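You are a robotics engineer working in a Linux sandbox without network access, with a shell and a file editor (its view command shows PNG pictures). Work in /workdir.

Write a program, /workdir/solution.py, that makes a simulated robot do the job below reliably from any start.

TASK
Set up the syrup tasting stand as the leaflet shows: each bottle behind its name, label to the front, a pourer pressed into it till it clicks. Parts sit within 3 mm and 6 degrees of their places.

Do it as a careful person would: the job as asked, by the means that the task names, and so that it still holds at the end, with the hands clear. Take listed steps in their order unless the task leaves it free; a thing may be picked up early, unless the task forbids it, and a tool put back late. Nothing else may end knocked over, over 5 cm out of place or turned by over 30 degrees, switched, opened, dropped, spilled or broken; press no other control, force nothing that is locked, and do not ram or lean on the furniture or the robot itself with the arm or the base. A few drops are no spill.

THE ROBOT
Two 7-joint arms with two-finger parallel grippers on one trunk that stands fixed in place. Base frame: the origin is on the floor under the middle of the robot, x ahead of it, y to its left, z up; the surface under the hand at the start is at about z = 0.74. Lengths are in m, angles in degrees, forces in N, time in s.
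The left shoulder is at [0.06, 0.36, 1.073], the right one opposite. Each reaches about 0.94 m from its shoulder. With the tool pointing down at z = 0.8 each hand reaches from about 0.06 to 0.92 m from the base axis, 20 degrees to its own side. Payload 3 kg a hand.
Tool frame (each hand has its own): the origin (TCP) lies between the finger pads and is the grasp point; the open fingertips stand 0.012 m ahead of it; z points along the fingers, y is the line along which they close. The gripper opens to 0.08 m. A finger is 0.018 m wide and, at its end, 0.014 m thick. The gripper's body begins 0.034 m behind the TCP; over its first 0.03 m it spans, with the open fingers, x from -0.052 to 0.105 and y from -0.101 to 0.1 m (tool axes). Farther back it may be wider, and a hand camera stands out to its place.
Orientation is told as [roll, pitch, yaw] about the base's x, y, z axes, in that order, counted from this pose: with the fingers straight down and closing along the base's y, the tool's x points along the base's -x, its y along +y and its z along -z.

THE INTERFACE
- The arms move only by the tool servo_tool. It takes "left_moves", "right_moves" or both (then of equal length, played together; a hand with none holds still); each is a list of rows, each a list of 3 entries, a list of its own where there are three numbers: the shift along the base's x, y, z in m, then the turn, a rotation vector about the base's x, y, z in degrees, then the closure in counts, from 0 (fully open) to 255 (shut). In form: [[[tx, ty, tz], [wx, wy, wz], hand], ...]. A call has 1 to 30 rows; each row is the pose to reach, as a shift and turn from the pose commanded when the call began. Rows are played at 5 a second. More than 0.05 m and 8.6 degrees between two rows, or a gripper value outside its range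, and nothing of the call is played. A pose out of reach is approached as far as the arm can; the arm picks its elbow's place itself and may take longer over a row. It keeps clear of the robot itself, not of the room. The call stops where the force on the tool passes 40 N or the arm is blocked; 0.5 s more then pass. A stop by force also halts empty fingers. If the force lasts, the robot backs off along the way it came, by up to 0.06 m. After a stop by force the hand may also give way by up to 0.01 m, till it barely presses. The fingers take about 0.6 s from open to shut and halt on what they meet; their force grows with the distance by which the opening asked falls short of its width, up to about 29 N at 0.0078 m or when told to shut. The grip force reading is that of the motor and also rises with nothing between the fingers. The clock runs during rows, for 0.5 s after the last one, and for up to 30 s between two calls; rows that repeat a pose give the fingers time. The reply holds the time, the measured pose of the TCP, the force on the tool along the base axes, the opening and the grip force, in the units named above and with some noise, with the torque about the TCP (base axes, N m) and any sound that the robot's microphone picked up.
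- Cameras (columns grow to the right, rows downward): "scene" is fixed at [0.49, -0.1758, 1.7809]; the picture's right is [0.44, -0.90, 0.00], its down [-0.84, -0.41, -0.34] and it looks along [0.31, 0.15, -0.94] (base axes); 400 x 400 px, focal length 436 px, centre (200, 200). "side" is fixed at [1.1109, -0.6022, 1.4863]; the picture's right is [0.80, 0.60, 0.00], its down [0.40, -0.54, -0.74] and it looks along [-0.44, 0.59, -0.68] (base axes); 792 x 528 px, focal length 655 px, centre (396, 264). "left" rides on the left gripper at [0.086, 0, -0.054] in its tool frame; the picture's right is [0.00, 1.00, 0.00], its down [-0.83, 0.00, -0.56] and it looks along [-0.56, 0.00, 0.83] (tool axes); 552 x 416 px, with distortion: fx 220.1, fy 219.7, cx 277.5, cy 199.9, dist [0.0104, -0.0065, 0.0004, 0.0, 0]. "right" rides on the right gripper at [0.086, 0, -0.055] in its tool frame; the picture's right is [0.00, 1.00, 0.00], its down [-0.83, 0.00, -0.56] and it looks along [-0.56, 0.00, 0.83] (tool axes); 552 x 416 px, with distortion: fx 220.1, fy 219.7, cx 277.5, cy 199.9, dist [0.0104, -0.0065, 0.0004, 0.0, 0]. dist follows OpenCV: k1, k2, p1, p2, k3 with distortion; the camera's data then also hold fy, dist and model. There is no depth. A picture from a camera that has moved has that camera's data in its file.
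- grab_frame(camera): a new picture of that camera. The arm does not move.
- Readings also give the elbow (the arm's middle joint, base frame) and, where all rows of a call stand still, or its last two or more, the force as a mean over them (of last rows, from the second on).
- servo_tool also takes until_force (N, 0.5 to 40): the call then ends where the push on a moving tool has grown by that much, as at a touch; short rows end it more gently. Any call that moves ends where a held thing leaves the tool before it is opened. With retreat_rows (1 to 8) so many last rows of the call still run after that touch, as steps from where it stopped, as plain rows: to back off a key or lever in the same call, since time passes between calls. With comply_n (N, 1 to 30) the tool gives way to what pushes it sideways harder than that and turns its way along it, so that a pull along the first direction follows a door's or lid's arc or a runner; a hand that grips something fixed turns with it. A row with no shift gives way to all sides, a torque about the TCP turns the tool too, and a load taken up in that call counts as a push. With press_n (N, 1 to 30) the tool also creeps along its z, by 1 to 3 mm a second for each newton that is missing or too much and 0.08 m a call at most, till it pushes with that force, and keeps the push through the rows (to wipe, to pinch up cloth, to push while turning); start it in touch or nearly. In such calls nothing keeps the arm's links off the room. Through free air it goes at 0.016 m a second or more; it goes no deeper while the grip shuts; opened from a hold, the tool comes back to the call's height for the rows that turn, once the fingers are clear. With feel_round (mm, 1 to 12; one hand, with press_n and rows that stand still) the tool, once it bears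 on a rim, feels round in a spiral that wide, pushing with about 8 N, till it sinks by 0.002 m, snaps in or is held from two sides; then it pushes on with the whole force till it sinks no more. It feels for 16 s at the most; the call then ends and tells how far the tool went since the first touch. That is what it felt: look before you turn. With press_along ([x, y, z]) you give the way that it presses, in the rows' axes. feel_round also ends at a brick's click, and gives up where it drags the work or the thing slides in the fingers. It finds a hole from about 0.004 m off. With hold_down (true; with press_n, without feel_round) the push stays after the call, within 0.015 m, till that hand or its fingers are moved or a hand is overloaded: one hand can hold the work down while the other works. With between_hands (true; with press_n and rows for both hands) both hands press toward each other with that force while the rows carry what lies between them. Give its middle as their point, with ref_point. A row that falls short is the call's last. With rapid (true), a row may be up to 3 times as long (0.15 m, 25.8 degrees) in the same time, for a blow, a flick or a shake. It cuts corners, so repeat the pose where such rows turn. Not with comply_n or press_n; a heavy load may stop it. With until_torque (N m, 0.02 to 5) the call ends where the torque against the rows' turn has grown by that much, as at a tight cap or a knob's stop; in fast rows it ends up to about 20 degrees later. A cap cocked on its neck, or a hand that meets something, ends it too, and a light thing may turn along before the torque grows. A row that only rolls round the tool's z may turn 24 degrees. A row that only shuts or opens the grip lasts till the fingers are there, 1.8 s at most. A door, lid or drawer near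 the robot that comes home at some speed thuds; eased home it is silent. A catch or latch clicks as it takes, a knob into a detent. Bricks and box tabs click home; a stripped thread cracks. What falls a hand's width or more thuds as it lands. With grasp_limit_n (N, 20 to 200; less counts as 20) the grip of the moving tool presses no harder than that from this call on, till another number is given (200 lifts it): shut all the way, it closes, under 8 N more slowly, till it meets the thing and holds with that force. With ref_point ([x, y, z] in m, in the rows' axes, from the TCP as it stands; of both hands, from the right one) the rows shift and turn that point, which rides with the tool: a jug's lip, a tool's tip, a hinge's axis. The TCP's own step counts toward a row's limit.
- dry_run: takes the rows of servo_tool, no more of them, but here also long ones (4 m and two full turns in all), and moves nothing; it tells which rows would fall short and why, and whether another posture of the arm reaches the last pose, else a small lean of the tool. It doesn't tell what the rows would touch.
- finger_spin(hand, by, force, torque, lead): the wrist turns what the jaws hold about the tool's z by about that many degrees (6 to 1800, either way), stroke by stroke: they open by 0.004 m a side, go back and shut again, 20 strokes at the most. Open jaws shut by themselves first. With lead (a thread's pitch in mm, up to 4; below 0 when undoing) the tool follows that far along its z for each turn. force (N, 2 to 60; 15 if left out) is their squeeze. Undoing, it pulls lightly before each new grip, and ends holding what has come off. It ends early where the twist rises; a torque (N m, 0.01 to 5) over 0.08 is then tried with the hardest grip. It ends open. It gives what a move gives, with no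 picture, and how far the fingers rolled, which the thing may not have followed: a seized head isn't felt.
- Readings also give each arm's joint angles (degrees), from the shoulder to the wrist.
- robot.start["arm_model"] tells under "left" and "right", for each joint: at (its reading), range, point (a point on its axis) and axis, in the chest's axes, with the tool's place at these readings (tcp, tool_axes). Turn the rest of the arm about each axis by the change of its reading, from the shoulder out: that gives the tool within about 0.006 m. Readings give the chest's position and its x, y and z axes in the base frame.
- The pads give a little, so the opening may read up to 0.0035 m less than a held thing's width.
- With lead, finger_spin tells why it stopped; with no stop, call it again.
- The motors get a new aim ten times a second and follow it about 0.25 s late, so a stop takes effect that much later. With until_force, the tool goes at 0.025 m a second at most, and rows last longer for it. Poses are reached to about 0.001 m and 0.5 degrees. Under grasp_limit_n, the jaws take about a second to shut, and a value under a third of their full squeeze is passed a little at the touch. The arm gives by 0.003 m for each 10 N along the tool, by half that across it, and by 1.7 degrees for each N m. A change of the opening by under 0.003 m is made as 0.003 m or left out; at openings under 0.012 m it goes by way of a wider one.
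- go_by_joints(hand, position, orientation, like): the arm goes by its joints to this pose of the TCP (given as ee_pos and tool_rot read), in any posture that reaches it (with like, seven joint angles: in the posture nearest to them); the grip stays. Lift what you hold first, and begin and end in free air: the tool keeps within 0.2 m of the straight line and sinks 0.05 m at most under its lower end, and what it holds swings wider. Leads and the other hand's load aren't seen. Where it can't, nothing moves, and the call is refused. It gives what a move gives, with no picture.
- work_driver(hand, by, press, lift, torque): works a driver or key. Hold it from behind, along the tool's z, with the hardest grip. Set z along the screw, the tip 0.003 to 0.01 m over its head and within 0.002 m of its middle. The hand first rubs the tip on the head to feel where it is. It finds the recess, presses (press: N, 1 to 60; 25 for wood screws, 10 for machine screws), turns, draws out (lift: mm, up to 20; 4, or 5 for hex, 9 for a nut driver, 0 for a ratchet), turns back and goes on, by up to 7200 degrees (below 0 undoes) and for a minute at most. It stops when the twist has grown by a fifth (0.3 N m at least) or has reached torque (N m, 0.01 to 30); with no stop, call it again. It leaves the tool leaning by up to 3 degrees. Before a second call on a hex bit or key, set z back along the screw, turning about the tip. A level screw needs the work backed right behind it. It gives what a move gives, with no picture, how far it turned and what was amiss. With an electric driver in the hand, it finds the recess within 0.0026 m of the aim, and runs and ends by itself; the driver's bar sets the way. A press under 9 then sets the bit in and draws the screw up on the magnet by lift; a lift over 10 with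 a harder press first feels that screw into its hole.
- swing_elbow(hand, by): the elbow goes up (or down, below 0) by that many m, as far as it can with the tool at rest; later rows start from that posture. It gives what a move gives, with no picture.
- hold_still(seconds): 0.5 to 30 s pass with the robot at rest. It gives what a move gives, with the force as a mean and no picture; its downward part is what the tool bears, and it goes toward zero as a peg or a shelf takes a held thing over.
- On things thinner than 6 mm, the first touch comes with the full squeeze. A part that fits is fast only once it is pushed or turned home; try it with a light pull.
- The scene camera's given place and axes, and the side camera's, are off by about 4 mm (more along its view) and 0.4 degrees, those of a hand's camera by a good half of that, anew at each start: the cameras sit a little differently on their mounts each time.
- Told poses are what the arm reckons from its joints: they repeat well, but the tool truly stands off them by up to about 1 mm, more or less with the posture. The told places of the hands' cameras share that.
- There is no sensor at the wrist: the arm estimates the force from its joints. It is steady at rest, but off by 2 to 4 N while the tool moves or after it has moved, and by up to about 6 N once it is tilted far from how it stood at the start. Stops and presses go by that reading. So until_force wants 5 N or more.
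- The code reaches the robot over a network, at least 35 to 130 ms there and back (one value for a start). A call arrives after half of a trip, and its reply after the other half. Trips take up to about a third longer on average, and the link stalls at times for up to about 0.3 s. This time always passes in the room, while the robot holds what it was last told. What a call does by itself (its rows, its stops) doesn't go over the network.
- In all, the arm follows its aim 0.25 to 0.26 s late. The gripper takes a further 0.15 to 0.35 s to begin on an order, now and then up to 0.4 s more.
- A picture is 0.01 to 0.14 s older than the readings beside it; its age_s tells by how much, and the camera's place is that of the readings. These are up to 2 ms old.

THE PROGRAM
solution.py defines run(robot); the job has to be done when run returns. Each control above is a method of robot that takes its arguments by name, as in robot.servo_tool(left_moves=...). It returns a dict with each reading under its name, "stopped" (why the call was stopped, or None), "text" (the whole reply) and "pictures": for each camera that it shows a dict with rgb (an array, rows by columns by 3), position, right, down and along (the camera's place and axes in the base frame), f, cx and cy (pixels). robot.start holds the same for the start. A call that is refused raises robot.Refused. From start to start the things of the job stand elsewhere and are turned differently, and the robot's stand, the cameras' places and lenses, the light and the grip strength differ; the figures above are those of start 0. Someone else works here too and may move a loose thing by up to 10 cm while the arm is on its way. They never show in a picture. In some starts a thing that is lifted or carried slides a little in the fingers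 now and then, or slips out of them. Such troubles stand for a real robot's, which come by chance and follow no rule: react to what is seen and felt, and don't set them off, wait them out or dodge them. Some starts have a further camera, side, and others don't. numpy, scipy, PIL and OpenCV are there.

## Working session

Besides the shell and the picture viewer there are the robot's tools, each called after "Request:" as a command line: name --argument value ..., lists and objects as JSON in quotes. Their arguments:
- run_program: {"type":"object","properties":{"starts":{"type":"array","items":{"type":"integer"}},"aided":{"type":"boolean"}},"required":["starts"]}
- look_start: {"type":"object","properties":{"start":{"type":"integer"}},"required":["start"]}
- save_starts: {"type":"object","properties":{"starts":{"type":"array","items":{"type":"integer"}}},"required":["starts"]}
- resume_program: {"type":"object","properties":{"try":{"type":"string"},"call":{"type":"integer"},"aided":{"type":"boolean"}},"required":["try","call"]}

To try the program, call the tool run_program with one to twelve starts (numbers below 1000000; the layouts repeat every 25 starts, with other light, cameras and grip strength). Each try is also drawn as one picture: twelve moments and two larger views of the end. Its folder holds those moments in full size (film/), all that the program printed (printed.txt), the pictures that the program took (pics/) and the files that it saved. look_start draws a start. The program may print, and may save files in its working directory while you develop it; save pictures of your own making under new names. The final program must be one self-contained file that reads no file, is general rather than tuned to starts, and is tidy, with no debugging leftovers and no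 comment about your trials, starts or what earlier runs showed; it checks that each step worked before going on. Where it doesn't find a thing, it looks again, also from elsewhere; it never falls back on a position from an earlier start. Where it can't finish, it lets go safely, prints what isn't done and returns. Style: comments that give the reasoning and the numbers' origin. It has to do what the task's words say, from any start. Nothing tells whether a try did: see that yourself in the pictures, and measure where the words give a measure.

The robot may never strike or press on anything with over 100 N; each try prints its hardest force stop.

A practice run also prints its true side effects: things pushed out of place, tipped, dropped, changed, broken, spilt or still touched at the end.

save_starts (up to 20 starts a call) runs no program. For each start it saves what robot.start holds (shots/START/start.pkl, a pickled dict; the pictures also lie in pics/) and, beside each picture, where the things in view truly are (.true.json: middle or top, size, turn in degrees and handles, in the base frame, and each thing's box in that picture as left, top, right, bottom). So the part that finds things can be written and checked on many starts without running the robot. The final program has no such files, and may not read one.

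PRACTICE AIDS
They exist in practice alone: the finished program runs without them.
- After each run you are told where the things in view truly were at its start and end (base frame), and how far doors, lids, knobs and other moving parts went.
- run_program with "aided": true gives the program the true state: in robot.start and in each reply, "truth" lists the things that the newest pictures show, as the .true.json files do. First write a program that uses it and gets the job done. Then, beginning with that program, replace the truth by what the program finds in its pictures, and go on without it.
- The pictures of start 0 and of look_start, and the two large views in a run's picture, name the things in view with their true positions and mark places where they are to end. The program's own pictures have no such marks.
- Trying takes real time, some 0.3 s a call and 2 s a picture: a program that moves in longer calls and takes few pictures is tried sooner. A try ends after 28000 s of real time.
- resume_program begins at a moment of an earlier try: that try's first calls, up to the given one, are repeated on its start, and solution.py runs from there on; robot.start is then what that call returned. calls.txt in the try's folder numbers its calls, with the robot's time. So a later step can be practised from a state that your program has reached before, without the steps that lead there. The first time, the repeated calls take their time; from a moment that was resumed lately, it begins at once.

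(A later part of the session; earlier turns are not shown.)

```bash
cd /workdir && grep -nE "^(class|def) |^    def " solution.py | cut -c1-110 | tail -130; grep -nE "sleep|hold_still" solution.py
```

```text
565:    def _white(self):
572:    def pixels(self, points):
581:    def sees(self, points, obstacles=Boxes()):
587:    def sample(image, pixels):
595:    def mask(self, colour):
608:    def edges(self, part, others, reach):
667:def pivot(part):
671:def fit(views, parts, loose, cameras=(), reaches=(6, 4, 3, 2, 2), noise=1.0):
717:class Floorplan:
723:    def __init__(self, views):
726:    def slice(self, colour, z):
739:    def search(self, probes, yaws):
753:    def tumble(self, probes, others, alike):
803:    def front_edge(self):
809:class Scene:
812:    def __init__(self):
830:    def members(self, root):
833:    def obstacles(self, *without, exactly=None):
837:    def hazards(self):
846:    def beyond_edge(self):
851:    def loose(self):
855:    def astray(self):
859:    def support(self, root, report):
864:    def guesses(self, root, plan):
885:    def find(self, root, plan, least=0.35):
922:    def _relative(part, root):
925:    def colour_share(self, root, view):
935:    def watch(self, view, focus=None):
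957:    def pinpoint(self, root, view):
976:    def refit_load(self, hand, view, firmly, loosely):
994:    def faults(self, views):
1011:    def votes(self, part, views):
1033:class Setback(Exception):
1037:def tool_pose(at, yaw=0.0, pitch=0.0, roll=0.0):
1042:def way_up(tool):
1047:class Hand(Part):
1050:    def __init__(self, robot, name):
1061:    def _read(self, reply):
1070:    def _call(self, control, **arguments):
1076:    def _arm(self, poses):
1092:    def strain(self, poses):
1103:    def effort(self, poses):
1111:    def body(self, poses, opening):
1115:    def forearm(self, poses):
1127:    def coordinates(self, pose):
1137:    def between(start, end, step, turn, ease=False):
1144:    def play(self, poses, **options):
1165:    def _slipped(self, tool):
1175:    def carry(self, part, pose):
1185:    def parked(self):
1189:    def carried(self):
1193:    def go(self, pose, step=40.0, turn=7.5, **options):
1198:    def press(self, force, **options):
1203:    def ease_off(self):
1210:    def raise_elbow(self):
1218:    def grip(self, opening):
1222:    def look(self):
1230:    def calibrate(self, views):
1248:class Grasp:
1251:    def __init__(self, hold, opening, width, cost=0.0, stiff=True, tip=np.eye(4), flush=False):
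1258:def dip(pitch):
1263:def grasps_from_above(name):
1297:def grasps_from_aside(name, pose):
1332:class Seat:
1335:    def __init__(self, name, parts, holder, local, depth, turns=(0,)):
1339:    def pose(self, turn=0):
1343:    def part(self):
1352:def backed_off(tool, boxes, way):
1357:class Planner:
1360:    def __init__(self, scene, hands):
1380:    def open_seats(self):
1384:    def to_rescue(self):
1390:    def other(self, hand):
1393:    def carrier(self, part):
1396:    def above(self, part, pose, tool):
1400:    def pick_poses(self, part, grasp):
1405:    def clearance(self, hand, grasp, low, high, own, others):
1411:    def ways_to_hold(self, part):
1419:    def ways_to_take(self, part):
1429:    def best_move(self, part, seat, ways=None):
1455:    def can_take(self, part):
1458:    def next_move(self, seats):
1472:    def imagining(self):
1481:    def set_aside(self, part, keep_free=Boxes(), rest=np.eye(4), onward=None, near=None):
1512:    def detour(self, part, seat):
1520:    def put_right(self, part, ways=None):
1525:    def put_away(self, part):
1529:    def lay_aside(self, part):
1535:    def takers(self, part, giver):
1549:    def meeting(self, part):
1596:    def make_room(self, part):
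1616:    def stroke(self, part):
1656:    def rehearse(self, limit=np.inf):
1675:    def slides(self):
1699:    def base_way(self):
1733:    def handles(self, way):
1755:    def in_the_way(self, hand):
1760:    def ways(self, hand, goal):
1789:    def route(self, hand, goal, margin):
1830:    def vantages(self, points, normal, hands, earlier):
1860:class Job:
1861:    def __init__(self, robot):
1872:    def make_way(self, hand):
1878:    def travel(self, hand, goal):
1890:    def lookers(self):
1894:    def look_from(self, hand, pose):
1904:    def look_at(self, points, normal, earlier):
1915:    def sweep(self, hand):
1922:    def survey(self):
1943:    def review(self):
1950:    def find_near(self, part, views):
1965:    def search(self, part, views):
1973:    def find_lost(self, views=()):
1992:    def read(self, part, views):
2021:    def inspect(self):
2044:    def take(self, hand, part, grasp):
2081:    def pick_up(self, move):
2089:    def release(self, hand, part, opening):
2095:    def slide_base(self):
2125:    def measure(self, hand, holder=None):
2131:    def insert(self, hand, seat, turn):
2166:    def fill(self, move):
2187:    def nudge(self, part, shift):
2199:    def hand_over(self, meeting):
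2211:    def drag(self, stroke):
2223:    def rescue(self, part):
2249:    def advance(self, seats):
2269:    def step(self):
2283:    def finish(self):
2297:def run(robot):
1167:        self._read(self._call('hold_still', seconds=1))
```

```bash
cd /workdir && sed -n 1960,2316p solution.py
```

```text
        while len(close()) < 3 and len(views) < count + 4:
            views.append(self.look_at(points, Z, views))
            scene.watch(views[-1])
        return part.known and len(views) == count or scene.find(part, Floorplan(views))

    def search(self, part, views):
        """Look for a lost thing near where it was, then all over the table, and closely where it turns up."""
        if part.local is None or not self.find_near(part, views):
            views += self.review()
            if not self.scene.find(part, Floorplan(views)):
                return False
        return part is self.scene.leaflet or self.find_near(part, views)

    def find_lost(self, views=()):
        """Find whatever is missing, and which way round it is."""
        scene, views = self.scene, list(views)
        for _ in range(3):
            for part in [part for part in scene.parts if part.lost]:
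                if self.search(part, views):
                    continue
                if any(other.within(part) for other in (scene.base, *scene.kit)):
                    raise Setback(f'the {part.name} is nowhere to be seen')
                scene.parts.remove(part)
            for part in scene.kit:
                # A bottle that lies is read once it has been stood up.
                if part in scene.unread and part.known and not part.holder and (
                        part.stands or part not in scene.bottles):
                    self.read(part, views)
            if all(part.known for part in scene.parts):
                return
        raise Setback('things keep moving')

    def read(self, part, views):
        """Look at a part till it is clear which of its twin poses it has, and turn its frame to the likeliest."""
        scene, telltale = self.scene, part.shape.telltale
        votes, extra = scene.votes(part, views), []
        faces = np.array([[part.pose @ twin @ side for side in telltale.sides] for twin in telltale.twins])
        # Faces that look up or toward the robot are the easiest to see.
        ease = np.where(faces[..., 2, 1] > 0.3, -np.inf, faces[..., :3, 1] @ (X - 2 * Z) / 10)

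        def clear():
            # Either one twin's telltale shows, or it is plainly missing in all the others.
            second, best = np.sort(votes)[-2:]
            return best >= 0 and best - second > 0.9

        for _ in range(8):
            if clear() or part.lost:
                break
            k = np.unravel_index((votes[:, None] + ease).argmax(), ease.shape)
            ease[k] -= 0.6
            with contextlib.suppress(Setback):
                extra.append(self.look_at(apply(faces[k], telltale.points), -faces[k][:3, 1], extra))
                scene.watch(extra[-1])
                votes += scene.votes(part, extra[-1:])
        if part.known and clear():
            part.put(part.pose @ telltale.twins[votes.argmax()])
            scene.unread.remove(part)
        elif part.stands and votes.max() > -0.8:
            part.lost = True
            raise Setback(f'it does not show which way round the {part.name} is')

    def inspect(self):
        """Look at the stand from two sides, or from four if something seems amiss."""
        scene, views, faults = self.scene, [], []
        top = max(part.boxes.limits()[1, 2] for part in scene.members(scene.base)) - TABLE
        points = apply(scene.base.pose, list(itertools.product((-150, 0, 150), (-70, 40), (28, top + 4))))
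        while len(views) < 2 or faults and len(views) < 4:
            views.append(self.look_at(points, unit(Z - scene.base.pose[:3, 1]), views))
            scene.watch(views[-1], scene.base)
            if scene.base.lost:
                return
            faults, offset = scene.faults(views)
        self.unchecked = False
        for part in faults:
            part.put(part.pose)
            part.lost = True
            scene.unread |= {part} if part.shape.telltale else set()
        if faults:
            raise Setback(f'the {faults[0].name} does not sit as it should')
        if abs(offset) > 1.5 and self.nudges < 2:
            self.nudge(scene.sign, -offset * scene.base.pose[:3, 0])

    # ---- handling

    def take(self, hand, part, grasp):
        """Close the fingers on a part, after a look from above the bottles' height and one from close by."""
        scene = self.scene
        high = self.planner.pick_poses(part, grasp)[1]
        goal = shifted(high, max(0, STAND_OFF - high[2, 3]) * Z)
        for _ in range(4):
            scene.watch(self.look_from(hand, goal), part)
            if any(other.lost for other in scene.parts):
                raise Setback('something has been moved')
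            low, goal = self.planner.pick_poses(part, grasp)
            # The fingers are wide open for a look; where that leaves no room, the look from above has to do.
            if norm((goal - hand.pose)[:3, 3]) < 8 or not self.planner.route(hand, goal, 8.0):
                break
        hand.grip(grasp.opening)
        hand.go(goal, step=10, until_force=TOUCH)
        if hand.go(low, step=5, until_force=TOUCH) and grasp.flush:
            hand.go(low @ frame(4.5 * Z), step=1.5, until_force=TOUCH)
        if norm((hand.pose - low)[:3, 3]) < (6 if grasp.flush else 2.5):
            if grasp.flush:
                hand.ease_off()
            hand.grip(0)
            if abs(hand.opening - grasp.width) < 2.5:
                # The pads centre the part and square it up; along them it stays where it stood.
                off = inverse(hand.pose) @ low
                off = frame(off[:3, 3] * (1, 0, 1), rotation_vector(off) * Y)
                hand.carry(part, hand.pose @ off @ inverse(grasp.hold))
                hand.grasp = grasp
                return goal
            hand.grip(grasp.opening)
        hand.go(goal, step=10)
        grasp.cost += 1
        if not self.planner.carrier(part):
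            # It may have been pushed, or knocked out of its holder.
            part.put(part.pose)
            part.lost = True
        raise Setback(f'the fingers did not get hold of the {part.name}')

    def pick_up(self, move):
        """Take a part, unless it is in the fingers already, and lift it just clear of what is round it."""
        hand = move.hand
        if not hand.load:
            high, obstacles = self.take(hand, move.part, move.grasp), self.scene.obstacles(move.part) + TABLE_TOP
            poses = hand.between(hand.coordinates(hand.aim), hand.coordinates(high), 4, 90)
            hand.go(next((pose for pose in poses if hand.carried.at(pose).gap(obstacles) > 20), high), step=8)

    def release(self, hand, part, opening):
        """Open the fingers and draw them up."""
        hand.load = None
        hand.grip(opening)
        hand.go(self.planner.above(part, part.pose, hand.aim), step=12)

    def slide_base(self):
        """Slide the base to where the arms reach all of it, if that helps. True if anything was done."""
        scene, planner, base = self.scene, self.planner, self.scene.base
        way, blockers = planner.base_way() or ((), ())
        for part in blockers:
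            move = planner.set_aside(part, base.shape.boxes.at(way))
            if not move:
                raise Setback(f'there is no room to set the {part.name} aside')
            self.fill(move)
        for hand, grasp, poses in planner.handles(way):
            self.take(hand, base, grasp)
            hand.load = None
            base.put(flat(base.pose))
            hold, count = inverse(base.pose) @ hand.pose, 0
            # The arm is springy: aiming 3 higher takes 10 N, the base's weight, off the table.
            hand.go(shifted(hand.aim, 3 * Z))
            # If friction turns the base between the pads, it prises them apart: time for a new grip.
            while count < len(poses) and hand.opening < grasp.width + 1.2 and hand.go(
                    shifted(poses[count] @ hold, 3 * Z), step=6, turn=3, until_force=15):
                count += 1
            hand.go(shifted(hand.aim, -3 * Z))
            base.put(flat(hand.pose @ inverse(hold)))
            self.release(hand, base, grasp.opening)
            base.lost = True
            self.find_lost()
            if base.shape.apart(base.pose, poses[-1]) > 15:
                grasp.cost += 1
                raise Setback('the base did not slide all the way')
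        return bool(way)

    def measure(self, hand, holder=None):
        """Find the carried part in the fingers and, in the same picture, the holder that it is to go into."""
        view = hand.look()
        self.scene.refit_load(hand, view, FIRM, SLID)
        self.scene.watch(view, holder)

    def insert(self, hand, seat, turn):
        """Lower the carried part into a seat, feeling for the hole if it stands on the rim."""
        part, aside, offsets = hand.load, np.zeros(3), itertools.cycle((1.5, -1.5, 3, -3, 0))

        def tool(height):
            return shifted(seat.pose(turn), aside + height * Z) @ inverse(part.pose) @ hand.pose

        def above():
            return (part.pose - seat.pose(turn))[2, 3]

        for _ in range(6):
            self.travel(hand, tool(seat.depth + HOVER))
            self.measure(hand, seat.holder)
            if any(other.lost for other in self.scene.parts):
                self.find_lost()
                if not (seat.holder and self.planner.best_move(part, seat)):
                    raise Setback(f'the way to the place of the {part.name} has changed')
                continue
            if norm((tool(seat.depth + HOVER) - hand.pose)[:3, 3]) > 8:
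                continue
            if hand.go(tool(seat.depth + 4), step=5, until_force=TOUCH):
                # Slowly past the rim: a stop takes effect a quarter of a second late.
                hand.go(tool(-5), step=1.7, until_force=TOUCH)
            if seat.holder and above() > 0.3 * seat.depth:
                # A post's foot sticks on the rim while its top is led round, so it is only pressed.
                on_rim = above() > seat.depth - 4 and part.name != 'post'
                hand.press(12, **({'feel_round': 3} if on_rim else {}))
            if hand.clicked or above() < (0.4 * seat.depth if seat.holder else 8):
                return
            hand.ease_off()
            hand.go(shifted(hand.pose, (seat.depth + HOVER - above()) * Z), step=8)
            # The pads fix the part along their line of closing, so a miss lies mainly across that line.
            aside = next(offsets) * np.cross(Z, hand.pose[:3, 1]) + self.planner.random.normal(0, (0.4, 0.4, 0))
        raise Setback(f'the {part.name} does not go into its place')

    def fill(self, move):
        """Bring a part to its seat."""
        hand, part, seat = move.hand, move.part, move.seat
        self.pick_up(move)
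        hand.clicked = False
        self.insert(hand, seat, move.turn)
        if part in self.scene.pourers and seat.parts:
            # It takes 25 N at most.
            for _ in range(3):
                if not hand.clicked:
                    hand.press(30)
            if not hand.clicked:
                raise Setback('the pourer does not click')
        hand.ease_off()
        part.put(seat.pose(move.turn), seat.holder, seat if seat.parts else None)
        self.release(hand, part, move.grasp.opening)
        if not seat.holder:
            # Nothing has guided it, so see how it has come to stand.
            part.lost = True
            self.find_lost()

    def nudge(self, part, shift):
        """Shift a seated part within its play, lifted just enough not to drag what holds it."""
        seat, move = part.seat, self.planner.best_move(part, part.seat)
        self.nudges += 1
        if move:
            self.unchecked = True
            self.take(move.hand, part, move.grasp)
            for step in (3 * Z, shift, -3 * Z):
                move.hand.go(shifted(move.hand.aim, step), step=1.5)
            part.put(seat.pose(), seat.holder, seat)
            self.release(move.hand, part, move.grasp.opening)

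    def hand_over(self, meeting):
        """Pass a part to the other hand, which takes it with a grasp that suits its seat."""
        move, grasp = meeting
        scene, planner, giver, part = self.scene, self.planner, move.hand, move.part
        self.pick_up(move)
        self.travel(giver, move.seat.pose() @ inverse(part.pose) @ giver.pose)
        self.take(planner.other(giver), part, grasp)
        self.release(giver, part, move.grasp.opening)
        self.travel(giver, giver.park)
        if part not in scene.unread and (move := planner.put_right(part)):
            self.fill(move)

    def drag(self, stroke):
        """Press the shut fingertips on a part and draw it along: the pads grip better than the table."""
        part, hand, tool, shift = stroke
        self.travel(hand, shifted(tool, 50 * Z))
        hand.grip(0)
        hand.go(shifted(tool, -10 * Z), step=4, until_force=TOUCH)
        start = hand.aim
        hand.play([shifted(start, share * shift) for share in np.linspace(0, 1, 22)], press_n=8, press_along=[0, 0, -1])
        part.put(shifted(part.pose, (hand.pose - start)[:3, 3] * (1, 1, 0)))
        part.lost = True
        hand.go(shifted(hand.pose, 50 * Z), step=8)

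    def rescue(self, part):
        """Bring a part that has fallen, or is still in the fingers after a setback, a step nearer to its seat."""
        scene, planner = self.scene, self.planner
        scene.upset.add(part)
        # Each remedy is a plan and the way to carry it out.
        remedies = [(planner.put_right, self.fill), (planner.put_away, self.fill), (planner.meeting, self.hand_over),
                    (planner.lay_aside, self.fill), (planner.stroke, self.drag), (planner.make_room, self.fill)]
        if hand := planner.carrier(part):
            if not self.failed:
                hand.go(shifted(hand.aim, 30 * Z), step=8)
            self.measure(hand)
            # The hold may be what went wrong, so it is better taken anew.
            remedies = [remedies[k] for k in (1, 0, 2, 3)]
        if part in scene.unread:
            barred = [planner.put_right] + [planner.put_away, planner.meeting] * (part not in scene.bottles)
            remedies = [remedy for remedy in remedies if remedy[0] not in barred]
        self.unchecked = True
        for plan, act in sorted(remedies, key=lambda remedy: self.failed.count(remedy[0]) // 2):
            if found := plan(part):
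                self.failed.append(plan)
                act(found)
                self.failed.clear()
                return
        part.lost = not hand
        raise Setback(f'nothing can be done with the {part.name}')

    def advance(self, seats):
        """Do the next thing toward filling the open seats of a step."""
        scene, planner = self.scene, self.planner
        move = planner.next_move(seats)
        # The grid goes in before the base is slid, if it can: that clears the front of the table.
        judged = self.base_spot is not None and scene.base.shape.apart(self.base_spot, scene.base.pose) < 20
        if not judged and not (move and move.part is scene.grid):
            moved = self.slide_base()
            self.base_spot = scene.base.pose if scene.grid.seat or not moved else None
            if moved:
                return
        if not move or move.cost > AWKWARD:
            detours = (planner.detour(part, seat) for seat in seats for part in seat.parts if part in scene.loose())
            move = first_of(detours) or move
        if move:
            self.fill(move)
            self.unchecked = all(seat.part for seat in seats)
        elif not self.slide_base():
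            raise Setback(f'there is no way to put {seats[0].name}')

    def step(self):
        """Do whatever is most pressing. False once nothing is left to do."""
        scene = self.scene
        self.find_lost(self.survey() if scene.front_edge is None else ())
        if parts := [hand.load for hand in self.hands if hand.load] or self.planner.to_rescue():
            self.rescue(parts[0])
        elif self.unchecked:
            self.inspect()
        elif seats := self.planner.open_seats():
            self.advance(seats)
        else:
            return False
        return True

    def finish(self):
        """Set down anything that is still in the fingers right where it is, and take the hands away."""
        for hand in self.hands:
            with contextlib.suppress(Setback):
                if hand.load:
                    part = hand.load
                    hand.go(shifted(hand.aim, (TABLE - hand.aim[2, 3]) * Z), step=5, until_force=TOUCH)
                    hand.ease_off()
                    part.put(part.pose)
                    self.release(hand, part, min(hand.opening + 14, WIDE))
            with contextlib.suppress(Setback):
                self.travel(hand, hand.park)


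def run(robot):
    job, setbacks, in_a_row = Job(robot), 0, 0
    # Without mishaps the job takes about 25 steps, and a mishap adds about three. After six setbacks in
    # a row or twenty in all, more handling is likelier to do harm than good.
    for _ in range(90):
        try:
            if in_a_row == 6 or setbacks == 20 or not job.step():
                break
            in_a_row = 0
        except Setback as setback:
            print(f'Setback: {setback}.')
            setbacks, in_a_row = setbacks + 1, in_a_row + 1
            # If no cause shows, something may have changed unseen.
            if all(part.known for part in job.scene.parts) and not any(hand.load for hand in job.hands):
                with contextlib.suppress(Setback):
                    job.review()
    job.finish()
    missing = [seat.name for step in job.planner.steps for seat in step if not seat.part]
    missing += ['the last inspection'] * job.unchecked
    print('Not done: ' + ', '.join(missing) + '.' if missing else 'The stand is set up.')
```

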